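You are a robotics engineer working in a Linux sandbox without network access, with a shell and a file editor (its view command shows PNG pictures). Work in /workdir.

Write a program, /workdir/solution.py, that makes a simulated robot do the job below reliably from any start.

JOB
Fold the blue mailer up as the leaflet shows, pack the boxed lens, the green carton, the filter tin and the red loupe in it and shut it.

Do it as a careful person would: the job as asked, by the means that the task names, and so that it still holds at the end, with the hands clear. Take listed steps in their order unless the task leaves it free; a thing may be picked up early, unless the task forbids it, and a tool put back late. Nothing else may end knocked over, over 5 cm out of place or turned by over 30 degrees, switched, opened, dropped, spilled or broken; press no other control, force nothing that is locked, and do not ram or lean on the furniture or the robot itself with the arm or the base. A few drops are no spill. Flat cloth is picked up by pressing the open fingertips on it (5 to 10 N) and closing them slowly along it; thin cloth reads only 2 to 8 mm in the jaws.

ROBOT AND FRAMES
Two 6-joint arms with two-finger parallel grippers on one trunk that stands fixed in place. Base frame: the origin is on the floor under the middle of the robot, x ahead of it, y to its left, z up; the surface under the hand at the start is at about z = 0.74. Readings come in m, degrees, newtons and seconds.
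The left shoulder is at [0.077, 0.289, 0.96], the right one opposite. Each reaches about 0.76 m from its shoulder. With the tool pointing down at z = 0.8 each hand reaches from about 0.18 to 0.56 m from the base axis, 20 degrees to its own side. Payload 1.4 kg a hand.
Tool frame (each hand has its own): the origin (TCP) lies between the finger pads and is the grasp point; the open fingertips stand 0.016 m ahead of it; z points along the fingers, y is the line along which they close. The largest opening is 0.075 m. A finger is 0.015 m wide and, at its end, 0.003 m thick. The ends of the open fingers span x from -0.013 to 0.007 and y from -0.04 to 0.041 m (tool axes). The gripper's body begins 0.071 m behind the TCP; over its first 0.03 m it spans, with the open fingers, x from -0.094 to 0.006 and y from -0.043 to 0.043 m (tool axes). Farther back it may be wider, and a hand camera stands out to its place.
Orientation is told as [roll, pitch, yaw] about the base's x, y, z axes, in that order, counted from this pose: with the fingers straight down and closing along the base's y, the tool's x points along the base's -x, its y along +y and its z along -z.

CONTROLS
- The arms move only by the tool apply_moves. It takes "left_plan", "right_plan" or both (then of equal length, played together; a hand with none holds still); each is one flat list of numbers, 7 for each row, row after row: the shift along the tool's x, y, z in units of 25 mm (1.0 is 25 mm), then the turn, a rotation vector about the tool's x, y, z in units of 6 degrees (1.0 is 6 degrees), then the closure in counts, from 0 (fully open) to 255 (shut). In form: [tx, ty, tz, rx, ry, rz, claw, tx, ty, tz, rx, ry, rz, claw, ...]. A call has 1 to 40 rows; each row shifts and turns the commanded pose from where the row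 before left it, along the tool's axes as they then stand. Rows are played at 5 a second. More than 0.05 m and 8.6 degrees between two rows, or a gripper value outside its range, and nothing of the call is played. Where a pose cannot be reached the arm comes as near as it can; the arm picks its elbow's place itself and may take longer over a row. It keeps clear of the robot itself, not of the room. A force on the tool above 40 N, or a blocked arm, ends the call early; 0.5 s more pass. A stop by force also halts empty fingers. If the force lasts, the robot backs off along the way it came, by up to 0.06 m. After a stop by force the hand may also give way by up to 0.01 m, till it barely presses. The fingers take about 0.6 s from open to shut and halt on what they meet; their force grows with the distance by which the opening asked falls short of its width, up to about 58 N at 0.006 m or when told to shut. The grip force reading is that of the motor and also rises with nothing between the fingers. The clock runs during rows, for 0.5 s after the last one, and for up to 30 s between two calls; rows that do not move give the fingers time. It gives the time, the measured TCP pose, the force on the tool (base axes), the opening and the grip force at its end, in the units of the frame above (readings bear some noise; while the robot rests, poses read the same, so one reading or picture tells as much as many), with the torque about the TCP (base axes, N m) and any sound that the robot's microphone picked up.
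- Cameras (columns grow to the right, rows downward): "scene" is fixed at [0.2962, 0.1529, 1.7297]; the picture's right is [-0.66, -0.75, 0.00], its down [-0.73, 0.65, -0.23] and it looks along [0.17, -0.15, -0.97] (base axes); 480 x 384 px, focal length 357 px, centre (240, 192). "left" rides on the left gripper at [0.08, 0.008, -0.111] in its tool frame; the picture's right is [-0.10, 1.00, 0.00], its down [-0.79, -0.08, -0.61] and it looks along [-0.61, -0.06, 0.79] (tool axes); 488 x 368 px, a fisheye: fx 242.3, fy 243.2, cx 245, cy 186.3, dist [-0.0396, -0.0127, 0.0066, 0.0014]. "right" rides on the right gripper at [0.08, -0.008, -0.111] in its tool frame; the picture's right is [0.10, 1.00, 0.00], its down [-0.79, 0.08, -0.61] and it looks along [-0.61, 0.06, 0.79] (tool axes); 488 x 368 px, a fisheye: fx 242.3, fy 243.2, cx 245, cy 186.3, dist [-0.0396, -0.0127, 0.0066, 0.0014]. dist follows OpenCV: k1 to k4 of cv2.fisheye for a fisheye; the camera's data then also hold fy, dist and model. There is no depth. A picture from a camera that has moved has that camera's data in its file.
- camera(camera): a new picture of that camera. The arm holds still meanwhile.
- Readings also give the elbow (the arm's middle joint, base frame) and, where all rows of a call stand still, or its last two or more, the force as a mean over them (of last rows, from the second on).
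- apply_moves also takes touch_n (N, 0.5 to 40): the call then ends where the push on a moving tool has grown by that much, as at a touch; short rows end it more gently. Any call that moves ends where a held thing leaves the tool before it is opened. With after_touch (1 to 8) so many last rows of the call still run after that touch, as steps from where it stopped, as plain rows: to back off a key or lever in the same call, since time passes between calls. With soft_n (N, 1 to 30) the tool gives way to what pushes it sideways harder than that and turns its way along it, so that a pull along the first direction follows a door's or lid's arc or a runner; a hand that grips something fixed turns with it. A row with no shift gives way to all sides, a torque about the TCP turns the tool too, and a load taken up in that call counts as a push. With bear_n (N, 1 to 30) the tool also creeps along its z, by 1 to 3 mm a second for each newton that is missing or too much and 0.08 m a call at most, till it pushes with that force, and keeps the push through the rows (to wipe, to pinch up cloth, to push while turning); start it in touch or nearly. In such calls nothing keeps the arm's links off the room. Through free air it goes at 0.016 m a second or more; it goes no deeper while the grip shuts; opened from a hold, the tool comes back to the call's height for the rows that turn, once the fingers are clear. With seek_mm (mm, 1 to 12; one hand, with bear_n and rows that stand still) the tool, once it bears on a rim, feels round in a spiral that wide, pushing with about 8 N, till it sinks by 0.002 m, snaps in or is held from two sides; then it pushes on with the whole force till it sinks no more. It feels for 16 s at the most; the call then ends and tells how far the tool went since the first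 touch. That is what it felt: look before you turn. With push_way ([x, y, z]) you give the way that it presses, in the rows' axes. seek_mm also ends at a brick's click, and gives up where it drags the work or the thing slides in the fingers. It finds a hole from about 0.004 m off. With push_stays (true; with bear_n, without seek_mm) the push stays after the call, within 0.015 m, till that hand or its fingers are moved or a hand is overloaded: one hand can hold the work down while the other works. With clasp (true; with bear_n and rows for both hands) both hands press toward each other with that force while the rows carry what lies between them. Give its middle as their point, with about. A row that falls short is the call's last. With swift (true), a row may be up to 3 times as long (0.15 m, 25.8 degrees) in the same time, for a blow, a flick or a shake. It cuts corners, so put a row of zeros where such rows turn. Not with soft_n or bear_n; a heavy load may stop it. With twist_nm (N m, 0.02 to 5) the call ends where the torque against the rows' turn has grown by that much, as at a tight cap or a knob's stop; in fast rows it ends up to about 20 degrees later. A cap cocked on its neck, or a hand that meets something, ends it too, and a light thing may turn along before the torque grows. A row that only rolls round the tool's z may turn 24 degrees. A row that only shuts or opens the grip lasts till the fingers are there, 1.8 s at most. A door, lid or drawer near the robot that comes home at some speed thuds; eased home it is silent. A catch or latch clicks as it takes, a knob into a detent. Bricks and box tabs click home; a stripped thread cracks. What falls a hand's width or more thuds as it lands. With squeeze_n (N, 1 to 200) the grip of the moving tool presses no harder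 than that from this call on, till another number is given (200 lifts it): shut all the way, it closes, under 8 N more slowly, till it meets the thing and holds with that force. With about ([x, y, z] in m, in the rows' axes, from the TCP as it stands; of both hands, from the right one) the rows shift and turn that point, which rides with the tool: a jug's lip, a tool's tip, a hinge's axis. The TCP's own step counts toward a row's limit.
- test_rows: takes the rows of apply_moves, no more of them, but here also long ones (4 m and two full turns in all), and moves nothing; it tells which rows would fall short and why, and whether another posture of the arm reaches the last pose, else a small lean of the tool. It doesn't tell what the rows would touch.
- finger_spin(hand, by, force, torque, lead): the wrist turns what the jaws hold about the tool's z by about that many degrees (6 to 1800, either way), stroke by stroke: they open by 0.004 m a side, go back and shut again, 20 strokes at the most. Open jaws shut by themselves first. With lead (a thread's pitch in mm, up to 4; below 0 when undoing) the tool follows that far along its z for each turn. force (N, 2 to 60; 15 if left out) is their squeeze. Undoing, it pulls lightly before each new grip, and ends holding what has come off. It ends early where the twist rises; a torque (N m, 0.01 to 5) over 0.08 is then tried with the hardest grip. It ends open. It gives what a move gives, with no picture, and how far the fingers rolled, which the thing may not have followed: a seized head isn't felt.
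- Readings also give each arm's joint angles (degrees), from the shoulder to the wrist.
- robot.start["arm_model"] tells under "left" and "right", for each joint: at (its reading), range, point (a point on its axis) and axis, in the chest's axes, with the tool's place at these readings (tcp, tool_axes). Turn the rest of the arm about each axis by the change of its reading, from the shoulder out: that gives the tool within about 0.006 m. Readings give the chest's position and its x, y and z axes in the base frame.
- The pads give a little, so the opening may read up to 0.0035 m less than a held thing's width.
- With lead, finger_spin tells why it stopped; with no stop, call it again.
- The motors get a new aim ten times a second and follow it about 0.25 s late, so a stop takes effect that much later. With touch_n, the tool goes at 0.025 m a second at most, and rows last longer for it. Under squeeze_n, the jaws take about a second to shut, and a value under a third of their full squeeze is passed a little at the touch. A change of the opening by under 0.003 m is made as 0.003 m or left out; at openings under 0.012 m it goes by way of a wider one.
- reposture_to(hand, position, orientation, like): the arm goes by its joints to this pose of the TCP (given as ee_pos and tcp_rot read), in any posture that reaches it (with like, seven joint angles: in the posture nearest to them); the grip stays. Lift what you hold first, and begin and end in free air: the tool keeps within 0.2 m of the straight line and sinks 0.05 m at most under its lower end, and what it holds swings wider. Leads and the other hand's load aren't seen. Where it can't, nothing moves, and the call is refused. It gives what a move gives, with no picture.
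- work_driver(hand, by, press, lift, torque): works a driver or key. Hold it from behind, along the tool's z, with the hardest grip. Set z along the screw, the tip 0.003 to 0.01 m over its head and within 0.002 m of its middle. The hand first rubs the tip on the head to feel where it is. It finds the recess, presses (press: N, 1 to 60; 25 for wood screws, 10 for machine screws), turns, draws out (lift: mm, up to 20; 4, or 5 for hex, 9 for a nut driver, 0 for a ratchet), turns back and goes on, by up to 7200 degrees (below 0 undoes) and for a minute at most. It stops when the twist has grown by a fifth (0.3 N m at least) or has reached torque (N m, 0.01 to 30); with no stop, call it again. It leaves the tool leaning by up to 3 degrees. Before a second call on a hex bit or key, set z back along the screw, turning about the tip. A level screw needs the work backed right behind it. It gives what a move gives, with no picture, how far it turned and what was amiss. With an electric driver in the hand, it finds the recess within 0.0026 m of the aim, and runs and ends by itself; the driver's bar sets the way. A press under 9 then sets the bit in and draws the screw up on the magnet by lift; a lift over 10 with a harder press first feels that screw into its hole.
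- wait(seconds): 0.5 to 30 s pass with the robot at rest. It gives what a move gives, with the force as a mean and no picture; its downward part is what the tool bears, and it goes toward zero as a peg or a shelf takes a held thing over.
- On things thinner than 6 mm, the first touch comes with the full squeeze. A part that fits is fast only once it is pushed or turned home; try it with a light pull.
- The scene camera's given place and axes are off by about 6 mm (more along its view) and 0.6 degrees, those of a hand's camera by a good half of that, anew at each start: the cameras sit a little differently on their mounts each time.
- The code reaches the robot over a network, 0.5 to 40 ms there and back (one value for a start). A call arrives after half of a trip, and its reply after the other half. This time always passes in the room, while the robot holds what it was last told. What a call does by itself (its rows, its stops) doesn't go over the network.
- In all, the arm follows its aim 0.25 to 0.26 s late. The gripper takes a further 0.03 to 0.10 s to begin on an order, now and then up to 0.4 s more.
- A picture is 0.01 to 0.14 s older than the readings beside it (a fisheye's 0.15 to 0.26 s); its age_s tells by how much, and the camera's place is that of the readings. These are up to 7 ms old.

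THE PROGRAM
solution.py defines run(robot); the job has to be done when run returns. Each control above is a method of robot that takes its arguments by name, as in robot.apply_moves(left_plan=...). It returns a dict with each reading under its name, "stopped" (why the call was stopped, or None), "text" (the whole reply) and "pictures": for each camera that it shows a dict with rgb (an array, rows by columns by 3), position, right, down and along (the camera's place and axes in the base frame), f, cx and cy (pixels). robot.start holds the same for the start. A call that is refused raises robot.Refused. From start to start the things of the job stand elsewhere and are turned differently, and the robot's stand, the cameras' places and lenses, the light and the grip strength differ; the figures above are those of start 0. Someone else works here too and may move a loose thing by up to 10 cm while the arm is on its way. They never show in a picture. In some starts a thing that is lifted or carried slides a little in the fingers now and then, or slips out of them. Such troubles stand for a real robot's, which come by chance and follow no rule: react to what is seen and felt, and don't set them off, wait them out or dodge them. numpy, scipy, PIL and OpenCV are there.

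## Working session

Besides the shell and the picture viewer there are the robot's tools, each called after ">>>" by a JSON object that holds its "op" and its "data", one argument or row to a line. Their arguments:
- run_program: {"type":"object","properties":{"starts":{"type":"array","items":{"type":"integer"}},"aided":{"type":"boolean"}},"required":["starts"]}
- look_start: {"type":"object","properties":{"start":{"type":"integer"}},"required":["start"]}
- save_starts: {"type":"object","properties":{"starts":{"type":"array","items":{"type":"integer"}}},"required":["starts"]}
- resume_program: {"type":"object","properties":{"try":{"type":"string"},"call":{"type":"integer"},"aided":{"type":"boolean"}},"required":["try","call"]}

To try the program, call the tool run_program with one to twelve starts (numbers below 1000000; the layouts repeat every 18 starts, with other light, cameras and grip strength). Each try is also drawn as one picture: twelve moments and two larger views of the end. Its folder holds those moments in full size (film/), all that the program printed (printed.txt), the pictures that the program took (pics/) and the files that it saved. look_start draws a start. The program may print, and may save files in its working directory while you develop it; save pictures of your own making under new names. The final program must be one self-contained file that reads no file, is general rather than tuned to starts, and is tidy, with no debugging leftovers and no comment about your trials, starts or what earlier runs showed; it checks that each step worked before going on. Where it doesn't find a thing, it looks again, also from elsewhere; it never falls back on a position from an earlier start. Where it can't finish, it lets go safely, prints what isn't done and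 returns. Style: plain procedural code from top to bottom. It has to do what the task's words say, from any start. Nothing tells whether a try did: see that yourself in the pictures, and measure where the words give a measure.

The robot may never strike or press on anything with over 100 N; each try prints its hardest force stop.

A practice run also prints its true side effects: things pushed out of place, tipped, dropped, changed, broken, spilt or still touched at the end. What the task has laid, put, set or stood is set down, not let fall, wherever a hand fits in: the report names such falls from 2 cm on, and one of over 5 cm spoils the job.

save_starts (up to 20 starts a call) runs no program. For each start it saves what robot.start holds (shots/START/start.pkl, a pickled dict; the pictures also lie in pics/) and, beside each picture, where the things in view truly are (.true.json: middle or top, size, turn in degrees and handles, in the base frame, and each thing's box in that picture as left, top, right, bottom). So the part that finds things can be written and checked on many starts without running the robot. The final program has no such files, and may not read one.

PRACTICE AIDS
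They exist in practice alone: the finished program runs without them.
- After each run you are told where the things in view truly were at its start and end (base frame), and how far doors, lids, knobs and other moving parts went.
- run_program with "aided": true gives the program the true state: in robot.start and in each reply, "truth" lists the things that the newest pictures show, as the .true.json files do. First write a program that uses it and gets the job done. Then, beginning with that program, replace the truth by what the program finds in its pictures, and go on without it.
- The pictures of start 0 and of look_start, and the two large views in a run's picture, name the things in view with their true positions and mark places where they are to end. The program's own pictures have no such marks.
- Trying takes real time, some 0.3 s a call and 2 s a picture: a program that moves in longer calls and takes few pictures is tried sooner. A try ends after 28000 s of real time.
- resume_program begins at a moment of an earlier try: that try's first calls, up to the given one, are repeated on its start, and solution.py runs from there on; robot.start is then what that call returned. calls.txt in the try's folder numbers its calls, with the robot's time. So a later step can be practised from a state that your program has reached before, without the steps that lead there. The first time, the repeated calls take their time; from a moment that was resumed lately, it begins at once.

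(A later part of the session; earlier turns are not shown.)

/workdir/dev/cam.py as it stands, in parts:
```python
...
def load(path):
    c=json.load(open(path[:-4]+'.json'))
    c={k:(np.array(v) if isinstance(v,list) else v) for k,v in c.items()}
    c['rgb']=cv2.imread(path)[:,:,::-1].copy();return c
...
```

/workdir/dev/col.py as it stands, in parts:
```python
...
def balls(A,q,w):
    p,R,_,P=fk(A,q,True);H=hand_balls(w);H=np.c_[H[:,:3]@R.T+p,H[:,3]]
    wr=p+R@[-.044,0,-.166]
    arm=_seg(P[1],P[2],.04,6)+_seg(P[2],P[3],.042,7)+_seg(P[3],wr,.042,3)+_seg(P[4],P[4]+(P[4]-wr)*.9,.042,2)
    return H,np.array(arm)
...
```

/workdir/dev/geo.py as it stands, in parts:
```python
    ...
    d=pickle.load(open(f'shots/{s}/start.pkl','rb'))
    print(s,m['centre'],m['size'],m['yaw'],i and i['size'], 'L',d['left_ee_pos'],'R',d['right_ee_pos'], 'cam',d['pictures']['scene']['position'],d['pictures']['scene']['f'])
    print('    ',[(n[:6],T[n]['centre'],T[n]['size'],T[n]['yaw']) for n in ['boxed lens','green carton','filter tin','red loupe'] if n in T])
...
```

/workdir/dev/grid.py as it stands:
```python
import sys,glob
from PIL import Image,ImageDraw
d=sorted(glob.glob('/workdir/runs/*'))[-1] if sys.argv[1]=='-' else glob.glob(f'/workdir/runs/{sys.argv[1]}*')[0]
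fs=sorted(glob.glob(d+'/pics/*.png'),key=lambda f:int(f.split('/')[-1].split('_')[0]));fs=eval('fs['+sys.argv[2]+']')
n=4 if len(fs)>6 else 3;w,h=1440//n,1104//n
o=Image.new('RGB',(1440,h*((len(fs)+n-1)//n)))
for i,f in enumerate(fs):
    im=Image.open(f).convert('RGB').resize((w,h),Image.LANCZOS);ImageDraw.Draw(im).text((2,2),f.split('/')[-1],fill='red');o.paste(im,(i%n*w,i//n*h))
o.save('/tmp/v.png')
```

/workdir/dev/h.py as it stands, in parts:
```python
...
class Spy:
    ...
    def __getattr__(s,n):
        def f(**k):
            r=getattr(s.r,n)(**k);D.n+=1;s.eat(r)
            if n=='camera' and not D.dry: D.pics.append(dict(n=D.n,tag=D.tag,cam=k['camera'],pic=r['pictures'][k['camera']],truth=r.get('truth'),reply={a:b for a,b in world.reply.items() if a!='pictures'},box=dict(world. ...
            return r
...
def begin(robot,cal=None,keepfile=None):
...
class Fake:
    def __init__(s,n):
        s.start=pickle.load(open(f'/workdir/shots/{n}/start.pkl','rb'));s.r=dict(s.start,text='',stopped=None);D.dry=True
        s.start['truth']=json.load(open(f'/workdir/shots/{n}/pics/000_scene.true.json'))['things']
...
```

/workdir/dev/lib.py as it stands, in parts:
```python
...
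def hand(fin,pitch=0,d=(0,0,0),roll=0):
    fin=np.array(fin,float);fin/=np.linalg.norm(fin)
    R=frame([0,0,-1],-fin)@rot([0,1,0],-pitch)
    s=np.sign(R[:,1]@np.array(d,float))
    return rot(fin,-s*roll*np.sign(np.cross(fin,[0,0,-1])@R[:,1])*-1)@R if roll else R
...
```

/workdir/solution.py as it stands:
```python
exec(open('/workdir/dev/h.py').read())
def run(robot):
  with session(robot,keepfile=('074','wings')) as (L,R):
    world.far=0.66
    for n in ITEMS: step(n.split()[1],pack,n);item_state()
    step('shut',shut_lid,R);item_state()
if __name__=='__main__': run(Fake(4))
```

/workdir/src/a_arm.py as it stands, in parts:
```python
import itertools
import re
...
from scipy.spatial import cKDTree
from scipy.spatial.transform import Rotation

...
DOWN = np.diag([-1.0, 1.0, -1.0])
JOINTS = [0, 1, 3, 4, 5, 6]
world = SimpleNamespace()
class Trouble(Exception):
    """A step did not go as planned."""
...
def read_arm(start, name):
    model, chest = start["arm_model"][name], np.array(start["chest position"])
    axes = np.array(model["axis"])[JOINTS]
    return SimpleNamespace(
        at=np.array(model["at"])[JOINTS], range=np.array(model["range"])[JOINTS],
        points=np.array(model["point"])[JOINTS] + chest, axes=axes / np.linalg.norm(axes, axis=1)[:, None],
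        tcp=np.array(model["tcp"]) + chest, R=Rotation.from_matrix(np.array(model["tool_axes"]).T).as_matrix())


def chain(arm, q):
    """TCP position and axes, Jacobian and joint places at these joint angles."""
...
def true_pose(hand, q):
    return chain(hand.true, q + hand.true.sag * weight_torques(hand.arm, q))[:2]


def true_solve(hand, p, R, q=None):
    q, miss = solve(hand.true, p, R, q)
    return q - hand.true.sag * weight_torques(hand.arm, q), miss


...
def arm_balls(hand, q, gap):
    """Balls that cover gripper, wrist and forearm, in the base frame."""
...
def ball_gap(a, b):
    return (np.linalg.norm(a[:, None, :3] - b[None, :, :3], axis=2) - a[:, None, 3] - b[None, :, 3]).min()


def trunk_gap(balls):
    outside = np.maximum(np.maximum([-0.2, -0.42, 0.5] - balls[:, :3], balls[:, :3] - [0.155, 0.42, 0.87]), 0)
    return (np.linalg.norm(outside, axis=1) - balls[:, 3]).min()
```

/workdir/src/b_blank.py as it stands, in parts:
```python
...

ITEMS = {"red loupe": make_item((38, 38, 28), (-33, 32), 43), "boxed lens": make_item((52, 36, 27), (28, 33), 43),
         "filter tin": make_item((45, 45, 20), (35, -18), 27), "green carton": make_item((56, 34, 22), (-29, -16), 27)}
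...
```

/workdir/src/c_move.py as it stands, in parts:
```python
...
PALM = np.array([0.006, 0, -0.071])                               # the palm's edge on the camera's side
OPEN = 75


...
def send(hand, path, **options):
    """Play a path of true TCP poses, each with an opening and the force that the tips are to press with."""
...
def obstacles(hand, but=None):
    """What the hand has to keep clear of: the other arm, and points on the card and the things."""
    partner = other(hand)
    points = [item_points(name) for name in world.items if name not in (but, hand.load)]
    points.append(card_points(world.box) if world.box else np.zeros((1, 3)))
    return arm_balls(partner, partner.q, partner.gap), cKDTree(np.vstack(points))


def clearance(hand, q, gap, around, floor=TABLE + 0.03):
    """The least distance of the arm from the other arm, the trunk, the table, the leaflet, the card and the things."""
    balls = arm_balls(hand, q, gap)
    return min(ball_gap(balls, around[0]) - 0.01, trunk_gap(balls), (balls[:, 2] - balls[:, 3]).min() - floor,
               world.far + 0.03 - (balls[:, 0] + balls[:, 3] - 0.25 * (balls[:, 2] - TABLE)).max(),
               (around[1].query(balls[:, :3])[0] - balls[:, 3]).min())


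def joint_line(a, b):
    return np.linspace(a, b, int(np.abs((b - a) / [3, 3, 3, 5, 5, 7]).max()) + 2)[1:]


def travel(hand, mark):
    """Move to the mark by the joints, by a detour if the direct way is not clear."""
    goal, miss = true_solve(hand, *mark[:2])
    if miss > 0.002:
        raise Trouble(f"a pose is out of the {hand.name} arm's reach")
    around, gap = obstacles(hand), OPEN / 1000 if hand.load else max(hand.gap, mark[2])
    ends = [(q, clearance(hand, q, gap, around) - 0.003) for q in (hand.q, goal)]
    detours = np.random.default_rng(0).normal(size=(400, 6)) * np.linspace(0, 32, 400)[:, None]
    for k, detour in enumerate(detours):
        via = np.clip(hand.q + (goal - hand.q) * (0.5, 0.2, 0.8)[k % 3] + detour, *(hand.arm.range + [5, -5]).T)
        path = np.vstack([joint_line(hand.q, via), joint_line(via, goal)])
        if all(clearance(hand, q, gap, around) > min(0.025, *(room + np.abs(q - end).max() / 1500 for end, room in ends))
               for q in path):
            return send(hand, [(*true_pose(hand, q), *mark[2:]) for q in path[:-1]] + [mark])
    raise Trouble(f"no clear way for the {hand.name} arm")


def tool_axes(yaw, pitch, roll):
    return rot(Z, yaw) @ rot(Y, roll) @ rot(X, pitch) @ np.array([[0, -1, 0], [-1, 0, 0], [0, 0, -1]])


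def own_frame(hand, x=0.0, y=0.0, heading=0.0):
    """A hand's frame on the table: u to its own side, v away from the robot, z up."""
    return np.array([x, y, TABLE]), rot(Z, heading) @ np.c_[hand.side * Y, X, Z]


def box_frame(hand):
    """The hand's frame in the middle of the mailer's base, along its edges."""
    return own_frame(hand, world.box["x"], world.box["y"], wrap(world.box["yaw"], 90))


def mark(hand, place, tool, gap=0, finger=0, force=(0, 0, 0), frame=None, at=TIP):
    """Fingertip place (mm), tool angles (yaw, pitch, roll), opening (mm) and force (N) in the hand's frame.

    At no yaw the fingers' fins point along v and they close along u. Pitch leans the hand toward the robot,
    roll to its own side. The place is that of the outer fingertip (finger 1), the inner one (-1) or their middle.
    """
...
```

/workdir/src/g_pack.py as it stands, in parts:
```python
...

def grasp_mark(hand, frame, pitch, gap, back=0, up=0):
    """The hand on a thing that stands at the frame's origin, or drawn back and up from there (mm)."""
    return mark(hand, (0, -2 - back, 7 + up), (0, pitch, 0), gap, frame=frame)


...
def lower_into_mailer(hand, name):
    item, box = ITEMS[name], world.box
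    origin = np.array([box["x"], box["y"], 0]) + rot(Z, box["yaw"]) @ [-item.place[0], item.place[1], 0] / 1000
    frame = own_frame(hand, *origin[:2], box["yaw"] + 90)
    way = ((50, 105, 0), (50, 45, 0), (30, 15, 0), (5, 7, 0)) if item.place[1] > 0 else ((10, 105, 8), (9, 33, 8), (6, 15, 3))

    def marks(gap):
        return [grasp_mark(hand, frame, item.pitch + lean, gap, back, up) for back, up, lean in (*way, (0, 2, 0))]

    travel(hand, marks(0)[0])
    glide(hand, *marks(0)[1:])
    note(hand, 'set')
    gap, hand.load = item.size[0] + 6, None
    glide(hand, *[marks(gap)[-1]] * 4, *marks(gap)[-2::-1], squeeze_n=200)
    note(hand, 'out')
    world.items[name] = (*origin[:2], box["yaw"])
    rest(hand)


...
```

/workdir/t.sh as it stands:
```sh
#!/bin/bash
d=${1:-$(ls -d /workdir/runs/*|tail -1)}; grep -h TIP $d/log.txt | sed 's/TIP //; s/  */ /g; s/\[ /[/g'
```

```bash
cd /workdir; cat > /tmp/t.py <<'EOF'
exec(open('/workdir/dev/h.py').read())
L,R=begin(Fake(4),keepfile=('074','wings'));world.far=.66;R.load='red loupe'
f=own_frame(R,.526,-.381,-80);a=true_solve(R,*grasp_mark(R,f,43,0,20,100)[:2])[0]
f=own_frame(R,.414,-.038,-2);b=true_solve(R,*grasp_mark(R,f,43,0,50,105)[:2])[0]
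A=obstacles(R)
for q in joint_line(a,b):
    B=arm_balls(R,q,.075);d=A[1].query(B[:,:3])[0]-B[:,3]
    print(np.round(chain(R.true,q)[0]*1000),round(clearance(R,q,.075,A)*1000),d.argmin(),A[1].data[A[1].query(B[d.argmin(),:3])[1]])
EOF
python3 /tmp/t.py
```

```text
[ 522. -330.  863.] 79 41 [ 0.44  -0.089  0.887]
[ 520. -306.  863.] 64 41 [ 0.44  -0.089  0.894]
[ 516. -283.  864.] 42 41 [ 0.44  -0.089  0.894]
[ 512. -261.  865.] 22 41 [ 0.44  -0.089  0.894]
[ 506. -238.  865.] 8 41 [ 0.432 -0.087  0.891]
[ 499. -217.  865.] -5 41 [ 0.412 -0.084  0.899]
[ 490. -196.  866.] -16 41 [ 0.394 -0.082  0.893]
[ 481. -176.  866.] -5 41 [ 0.391 -0.082  0.892]
[ 471. -156.  866.] 8 39 [ 0.396 -0.074  0.928]
[ 459. -138.  867.] -1 30 [ 0.434 -0.084  0.917]
[ 447. -120.  867.] -7 18 [ 0.441 -0.06   0.914]
[ 434. -103.  867.] -9 30 [ 0.4   -0.058  0.927]
[420. -87. 867.] -8 30 [ 0.393 -0.042  0.929]
[405. -73. 867.] -11 19 [ 0.405 -0.021  0.925]
[390. -59. 867.] -5 17 [ 0.405 -0.018  0.926]
[374. -46. 867.] 3 17 [ 0.395 -0.001  0.929]
[357. -35. 867.] 21 21 [0.395 0.013 0.929]
```

```bash
cd /workdir; python3 - <<'EOF'
p='src/c_move.py';s=open(p).read()
a=s.index('def joint_line');b=s.index('def tool_axes')
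s=s[:a]+'''def joint_line(a, b):
    return np.linspace(a, b, int(np.abs((b - a) / [3, 3, 3, 5, 5, 7]).max()) + 2)[1:]


def find_way(hand, goal, gap):
    """The shortest clear way to these joint angles that leads over some postures scattered round the direct one."""
    around, chance, count = obstacles(hand), np.random.default_rng(0), 400
    ends = [(q, clearance(hand, q, gap, around) - 0.003) for q in (hand.q, goal)]

    def clear(q):
        wanted = min(0.025, *(room + np.abs(q - end).max() / 1500 for end, room in ends))
        return clearance(hand, q, gap, around) > wanted

    scatter = chance.normal(size=(count, 6)) * np.linspace(10, 130, count)[:, None] / SWEEP
    nodes = np.clip(hand.q + chance.random((count, 1)) * (goal - hand.q) + scatter, *(hand.arm.range + [5, -5]).T)
    nodes = np.array([hand.q, *filter(clear, nodes), goal])
    costs = cdist(nodes * SWEEP, nodes * SWEEP) + 20
    costs[-1, -1] = 0
    queue, ways = [(0, 0, 0, None)], {}
    for _ in range(4000):
        if not queue:
            break
        _, cost, node, before = heapq.heappop(queue)
        leg = [] if before is None or node in ways else list(joint_line(nodes[before], nodes[node]))
        if node not in ways and all(map(clear, leg[::3] + leg[1::3] + leg[2::3])):
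            ways[node] = ways.get(before, []) + leg
            if node == len(nodes) - 1:
                return ways[node]
            for after in set(range(len(nodes))) - set(ways):
                heapq.heappush(queue, (cost + costs[node, after] + 1.5 * costs[after, -1], cost + costs[node, after], after, node))
    raise Trouble(f"no clear way for the {hand.name} arm")


def travel(hand, mark):
    """Move to the mark by the joints, by a detour if the direct way is not clear."""
    goal, miss = true_solve(hand, *mark[:2])
    if miss > 0.002:
        raise Trouble(f"a pose is out of the {hand.name} arm's reach")
    way = find_way(hand, goal, OPEN / 1000 if hand.load else max(hand.gap, mark[2]))
    send(hand, [(*true_pose(hand, q), *mark[2:]) for q in way[:-1]] + [mark])


'''+s[b:]
s=s.replace("OPEN = 75\n","SWEEP = np.array([7, 7, 6, 4, 3, 2])                             # mm that the hand moves for a degree of each joint\nOPEN = 75\n")
open(p,'w').write(s)
p='src/a_arm.py';s=open(p).read()
s=s.replace("import itertools","import heapq\nimport itertools").replace("from scipy.spatial.transform","from scipy.spatial.distance import cdist\nfrom scipy.spatial.transform")
s=s.replace('''    return (np.linalg.norm(a[:, None, :3] - b[None, :, :3], axis=2) - a[:, None, 3] - b[None, :, 3]).min()''','''    return (cdist(a[:, :3], b[:, :3]) - a[:, None, 3] - b[None, :, 3]).min()''')
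s=s.replace('''    return (np.linalg.norm(outside, axis=1) - balls[:, 3]).min()''','''    return min((np.linalg.norm(outside, axis=1) - balls[:, 3]).min(), ball_gap(balls, SHOULDERS))''')
s=s.replace("JOINTS = [","SHOULDERS = np.array([[0.07, side * 0.295, z, 0.08] for side in (1, -1) for z in (0.9, 0.96)])\nJOINTS = [")
open(p,'w').write(s)
EOF
cd /tmp && time python3 /workdir/solution.py
```

```text
red loupe 45.7 right -80 43
park boxed lens 64.5 left 356.0 30 [0.57 0.4  0.74] -30
boxed lens 45.7 left 330 43
filter tin 39.94674535972341 right -80 27
green carton 32.33901580100921 left -79.0 27
  near ('loupe', 'r', 'wingR') (-1, array([33, 10, 19]))
  near ('loupe', 'r', 'tuck') (-3, array([33, 30,  9]))
  near ('lens', 'l', 'wingL') (-2, array([28, 21, 16]))
  near ('lens', 'l', 'tuck') (0, array([28, 31,  9]))
  near ('tin', 'r', 'wingL') (-6, array([-35, -22,  13]))
  near ('carton', 'l', 'wingR') (-4, array([-29, -20,  13]))
  near ('carton', 'l', 'tuck') (3, array([-29, -18,   9]))
  near ('shut', 'r', 'tuck') (-9, array([  0, -10, 122]))
real	0m17.277s
user	0m17.358s
sys	0m0.068s
```

>>> {"op": "resume_program", "data": {
  "try": "074_start4",
  "call": 272,
  "aided": true
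}}

```text
start 4: the program ran to its end; ended at 757 s after 39 calls; force stops 0; side effects: none; picture: runs/077_start4/film.png
truly, at the start (base frame, m): blue mailer middle [0.368, 0.029, 0.741], turned -2.0 degrees; boxed lens middle [0.557, 0.261, 0.753], turned -4.0 degrees; blue mailer inside top [0.368, 0.033, 0.743], turned -2.0 degrees; green carton middle [0.381, 0.359, 0.751], turned -169.0 degrees; filter tin middle [0.271, -0.317, 0.75], turned -48.0 degrees; red loupe middle [0.526, -0.381, 0.754], turned -46.0 degrees; blue mailer lid middle [0.374, 0.204, 0.741], turned to -0.0 degrees (shut 90.0, open 0.0); blue mailer back wall middle [0.371, 0.117, 0.741], turned to -0.0 degrees (shut 90.0, open 0.0); blue mailer left lid wing middle [0.271, 0.209, 0.741], turned to 0.0 degrees (shut 90.0, open 0.0); blue mailer front wall middle [0.364, -0.058, 0.741], turned to 0.0 degrees (shut 90.0, open 0.0); blue mailer left back ear middle [0.255, 0.12, 0.741], turned to 0.0 degrees (shut 90.0, open 0.0); blue mailer tuck flap middle [0.377, 0.286, 0.741], turned to -0.0 degrees (shut 90.0, open 0.0); blue mailer right lid wing middle [0.478, 0.201, 0.741], turned to 0.0 degrees (shut 90.0, open 0.0); blue mailer right back ear middle [0.487, 0.111, 0.741], turned to 0.0 degrees (shut 90.0, open 0.0); blue mailer right front ear middle [0.48, -0.062, 0.741], turned to -0.0 degrees (shut 90.0, open 0.0); blue mailer left front ear middle [0.248, -0.053, 0.741], turned to -0.0 degrees (shut 90.0, open 0.0)
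truly, at the end (base frame, m): blue mailer middle [0.382, -0.005, 0.741], turned -93.0 degrees; boxed lens middle [0.417, 0.019, 0.756], turned 86.0 degrees; blue mailer inside top [0.386, -0.005, 0.743], turned -93.0 degrees; green carton middle [0.381, 0.36, 0.751], turned -169.0 degrees; filter tin middle [0.266, -0.317, 0.75], turned -46.0 degrees; red loupe middle [0.405, -0.039, 0.757], turned 31.0 degrees; blue mailer right wall top middle [0.378, -0.095, 0.799], turned to 91.4 degrees (shut 90.0, open 0.0); blue mailer right outer wall middle [0.378, -0.098, 0.771], turned to 89.5 degrees (shut 90.0, open 0.0); blue mailer right inner wall middle [0.378, -0.091, 0.771], turned to 87.9 degrees (shut 90.0, open 0.0); blue mailer right lid wing middle [0.416, -0.09, 0.858], turned to 86.2 degrees (shut 90.0, open 0.0); blue mailer left wall top middle [0.387, 0.085, 0.799], turned to 91.9 degrees (shut 90.0, open 0.0); blue mailer left lid wing middle [0.423, 0.076, 0.858], turned to 87.3 degrees (shut 90.0, open 0.0); blue mailer left outer wall middle [0.387, 0.089, 0.771], turned to 89.5 degrees (shut 90.0, open 0.0); blue mailer left inner wall middle [0.386, 0.081, 0.771], turned to 87.4 degrees (shut 90.0, open 0.0); blue mailer front wall middle [0.324, -0.002, 0.77], turned to 90.6 degrees (shut 90.0, open 0.0); blue mailer lid middle [0.441, -0.008, 0.857], turned to 0.8 degrees (shut 90.0, open 0.0)
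truly, parts that move: blue mailer lid turns from 90 (shut) to 0 (open) degrees: -0 at the start, -0.9 to 1.1 on the way, 0.8 at the end; blue mailer back wall turns from 90 (shut) to 0 (open) degrees: -0 at the start, -0 to 89.8 on the way, 89.8 at the end; blue mailer left lid wing turns from 90 (shut) to 0 (open) degrees: 0 at the start, 0 to 95.7 on the way, 87.3 at the end; blue mailer front wall turns from 90 (shut) to 0 (open) degrees: 0 at the start, 0 to 90.6 on the way, 90.6 at the end; blue mailer left back ear turns from 90 (shut) to 0 (open) degrees: 0 at the start, 0 to 0 on the way, 0 at the end; blue mailer tuck flap turns from 90 (shut) to 0 (open) degrees: -0 at the start, -0 to 74.9 on the way, 74.9 at the end; blue mailer right lid wing turns from 90 (shut) to 0 (open) degrees: 0 at the start, 0 to 95.3 on the way, 86.2 at the end; blue mailer right back ear turns from 90 (shut) to 0 (open) degrees: 0 at the start, 0 to 0 on the way, 0 at the end
red loupe 45.7 right -80 43
park boxed lens 64.5 left 356.0 30 [0.57 0.4  0.74] -30
boxed lens 45.7 left 329.0 43
filter tin 39.94674535972341 right -80 27
```

```bash
cd /workdir; ./t.sh; python3 dev/grid.py - 0:16
```

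```text
277 r grip [374 156 5] F [0 0 2] g37 o1 front=91 back=90 tuck=75 fearR=90 bearR=90 outerR=90 topR=91 innerR=88 wingR=95 fearL=90 bearL=90 outerL=90 topL=92 innerL=87 wingL=96 X=382 Y=-4 yaw=-92
278 r lifted [352 150 103] F [-1 1 0] g37 o1 
281 r set [35 28 6] F [0 0 0] g37 o0 wingR=92
282 r out [37 -20 109] F [0 -1 0] g44 o1 wingR=86 Y=-6
== keep loupe call 284 
items loupe[-33 24 17] -56 t0 lens[276 161 13] 89 t0 tin[-316 -95 10] 45 t0 carton[365 -20 11] -76 t0
288 l grip [275 165 9] F [-1 -1 0] g35 o1 
289 l lifted [275 138 105] F [0 0 -1] g35 o1 
299 l grip [412 166 10] F [-1 -2 1] g51 o1 
300 l lifted [420 144 105] F [0 1 0] g51 o0 
303 l set [27 33 11] F [0 0 0] g51 o1 wingL=94
304 l out [28 -18 110] F [2 -1 0] g58 o1 wingL=87
== keep lens call 306 
items loupe[-33 25 17] -56 t0 lens[26 34 16] -1 t0 tin[-317 -95 10] 45 t0 carton[364 -20 11] -76 t0
310 r grip [320 -99 5] F [-1 0 1] g44 o1 
FAIL Trouble the right arm was stopped: stopped in row 7 (right hand): the held thing left the tool; the commanded pose is now the measured one | send:92 < send:82 < glide:108 < pick:47 < pack:99 < step:130 | l:[330. -100. 168.] F[-1.7, -0.3, -0.1] q[-15. 2. 115. 60. 76. -10.] r:[309. -96. 60.] F[0.6, 0.2, -0.1] q[8. -3. 149. 32. 116. 87.] 
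```

View /tmp/v.png

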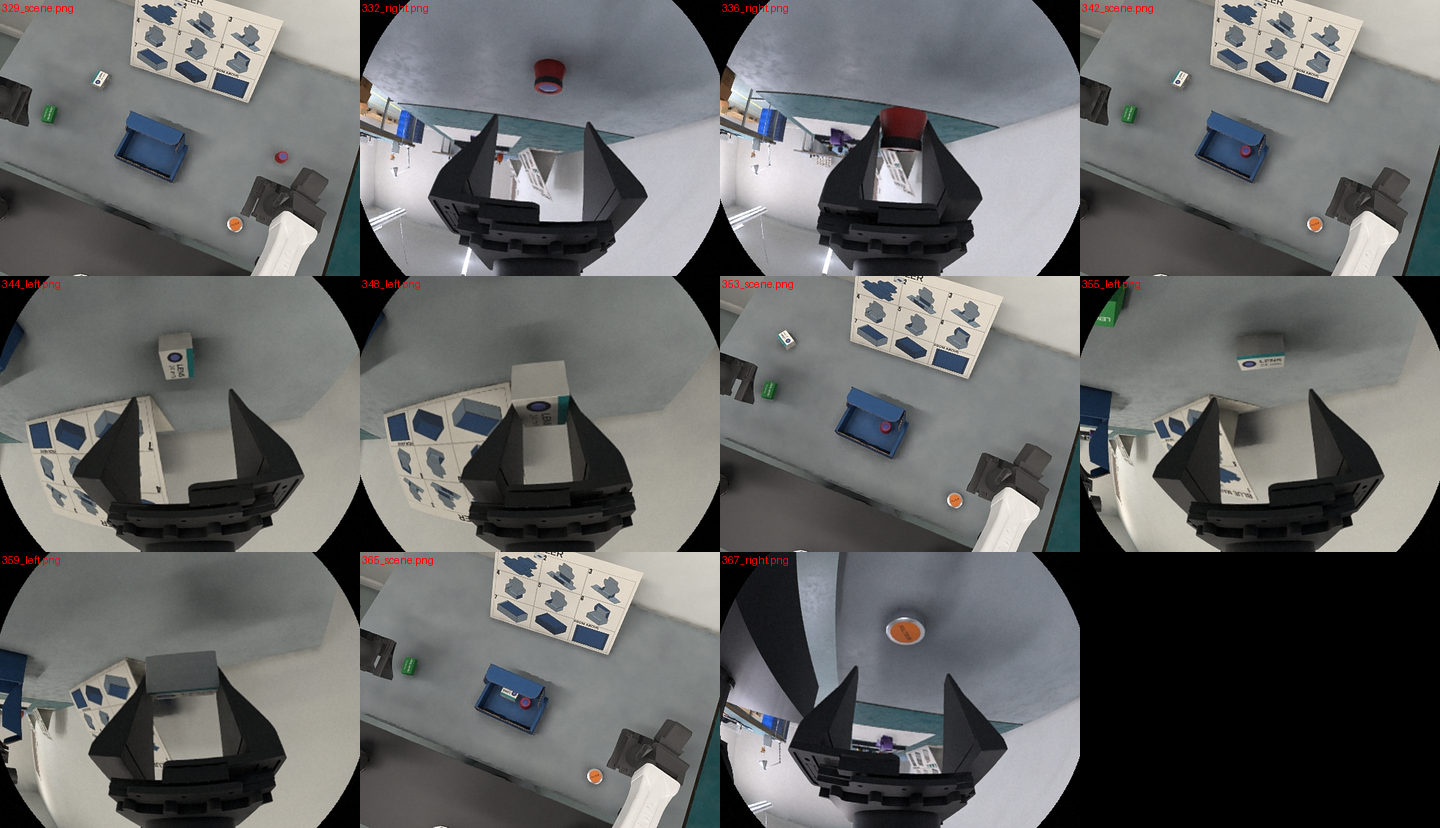

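```bash
cd /workdir; python3 - <<'EOF'
p='src/g_pack.py';s=open(p).read()
s=s.replace("def grasp_mark(hand, frame, pitch, gap, back=0, up=0):","def grasp_mark(hand, frame, pitch, gap, back=0, up=0, roll=0):").replace("7 + up), (0, pitch, 0), gap","7 + up), (0, pitch, roll), gap")
s=s.replace("else ((10, 105, 8), (9, 33, 8), (6, 15, 3))","else ((10, 105, 8), (9, 33, 8), (6, 15, 3), (4, 5, 0))\n    roll = -5 * np.sign(hand.side * item.place[0])       # away from the wall and the wing")
s=s.replace("gap, back, up) for back, up, lean in (*way, (0, 2, 0))]","gap, back, up, roll) for back, up, lean in (*way, (0, 3, 0))]")
open(p,'w').write(s)
p='src/b_blank.py';s=open(p).read()
s=s.replace("(-33, 32), 43","(-33, 35), 43")
open(p,'w').write(s)
import pickle,numpy as np
np.set_printoptions(precision=2,suppress=True,linewidth=200)
for n in range(18):
    S=pickle.load(open(f'/workdir/shots/{n}/start.pkl','rb'));c=S['pictures']['scene']
    print(n,np.array(c['position']),round(c['f']),np.array(S['left_ee_pos']),np.array(S['left_tcp_rot']).round(),np.array(S['right_ee_pos']),np.array(S['right_tcp_rot']).round(),np.array(S['chest position']))
print({k:v for k,v in S['pictures']['left'].items() if k!='rgb'})
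EOF
grep -n "def flat_edges" -A22 dev/model.py
```

```text
0 [0.3  0.15 1.73] 357 [0.31 0.12 0.95] [ 0. -0. -0.] [ 0.25 -0.1   1.01] [-0.  1.  0.] [-0.    0.    0.96]
1 [ 0.17 -0.62  1.47] 471 [0.3  0.15 1.02] [-1. -0. -0.] [ 0.27 -0.06  1.01] [-0. -0.  0.] [0.   0.   0.96]
2 [ 0.13 -0.27  1.81] 297 [0.27 0.06 0.95] [ 0. -1. -0.] [ 0.34 -0.2   0.95] [ 0. -0.  0.] [ 0.   -0.    0.96]
3 [ 0.16 -0.2   2.1 ] 528 [0.36 0.16 0.95] [-0.  0. -0.] [ 0.31 -0.11  0.95] [1. 0. 0.] [0.   0.   0.96]
4 [ 0.2  -0.17  1.78] 452 [0.36 0.17 0.95] [ 0.  0. -0.] [ 0.36 -0.16  0.95] [ 1. -0.  0.] [-0.   -0.    0.96]
5 [0.14 0.01 2.14] 528 [0.36 0.22 0.98] [-0.  0.  0.] [ 0.32 -0.1   0.95] [0. 0. 0.] [-0.    0.    0.96]
6 [ 0.21 -0.17  1.82] 467 [0.27 0.07 1.01] [-1. -0. -0.] [ 0.3  -0.15  0.99] [ 1. -0. -0.] [-0.   -0.    0.96]
7 [ 0.17 -0.28  1.7 ] 436 [0.26 0.09 1.02] [ 0. -0. -0.] [ 0.37 -0.23  0.95] [ 1. -0.  0.] [-0.    0.    0.96]
8 [ 0.1  -0.32  1.78] 362 [0.27 0.04 0.95] [-0.  0. -0.] [ 0.34 -0.24  0.95] [ 0. -0.  0.] [-0.   -0.    0.96]
9 [ 0.16 -0.13  1.78] 498 [0.31 0.11 0.98] [-0.  0. -0.] [ 0.26 -0.09  1.02] [0. 0. 0.] [-0.    0.    0.96]
10 [ 0.3  -0.14  1.84] 366 [0.28 0.43 0.98] [1. 0. 0.] [ 0.33 -0.21  0.95] [ 0. -0.  0.] [-0.   -0.    0.96]
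11 [0.23 0.06 1.77] 413 [0.35 0.17 0.95] [ 1.  0. -0.] [ 0.26 -0.47  1.  ] [-1.  0. -0.] [-0.    0.    0.96]
12 [0.08 0.11 2.08] 528 [0.31 0.13 1.01] [-0.  0. -0.] [ 0.34 -0.2   0.95] [ 0. -0. -0.] [0.   0.   0.96]
13 [ 0.2  -0.27  1.77] 343 [0.36 0.16 0.95] [-0. -0. -0.] [ 0.32 -0.1   0.96] [0. 0. 0.] [-0.   -0.    0.96]
14 [-0.01 -0.08  1.79] 466 [0.27 0.03 0.95] [-0. -1. -0.] [ 0.28 -0.18  0.99] [0. 0. 0.] [ 0.   -0.    0.96]
15 [0.28 0.16 1.84] 459 [0.28 0.44 0.95] [0. 0. 0.] [ 0.25 -0.48  1.02] [-1. -0. -0.] [0.   0.   0.96]
16 [ 0.14 -0.41  2.11] 503 [0.27 0.02 0.95] [-0. -1. -0.] [ 0.36 -0.27  0.95] [ 0. -0.  0.] [-0.   -0.    0.96]
17 [ 0.34 -0.39  1.8 ] 430 [0.3  0.41 0.95] [0. 1. 0.] [ 0.3  -0.25  0.95] [ 0. -0. -0.] [-0.    0.    0.96]
{'position': array([0.22, 0.42, 1.06]), 'right': array([0.09, 1.  , 0.01]), 'down': array([ 0.8 , -0.08,  0.6 ]), 'along': array([ 0.6 , -0.05, -0.8 ]), 'f': 242.3, 'cx': 245.0, 'cy': 186.3, 'fy': 243.2, 'dist': array([-0.04, -0.01,  0.01,  0.  ]), 'model': 'fisheye', 'age_s': 0.228}
28:def flat_edges(step=4.):
29-    import cv2
30-    P=[];N=[]
31-    polys=[np.array(v[3],np.float32) for v in PAN.values()]
32-    for poly in polys:
33-        for a,b in zip(poly,np.roll(poly,-1,0)):
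34-            L=np.linalg.norm(b-a);k=max(1,int(L/step));t=(b-a)/L;n=np.array([t[1],-t[0]])
35-            for i in range(k):
36-                p=a+(b-a)*(i+.5)/k
37-                if all(cv2.pointPolygonTest(q,tuple(map(float,p+n*d)),False)<0 for q in polys for d in (1.5,4,7)): P.append(p);N.append(n)
38-    return np.c_[np.array(P)/1000,np.zeros(len(P))],np.c_[np.array(N),np.zeros(len(P))]
```

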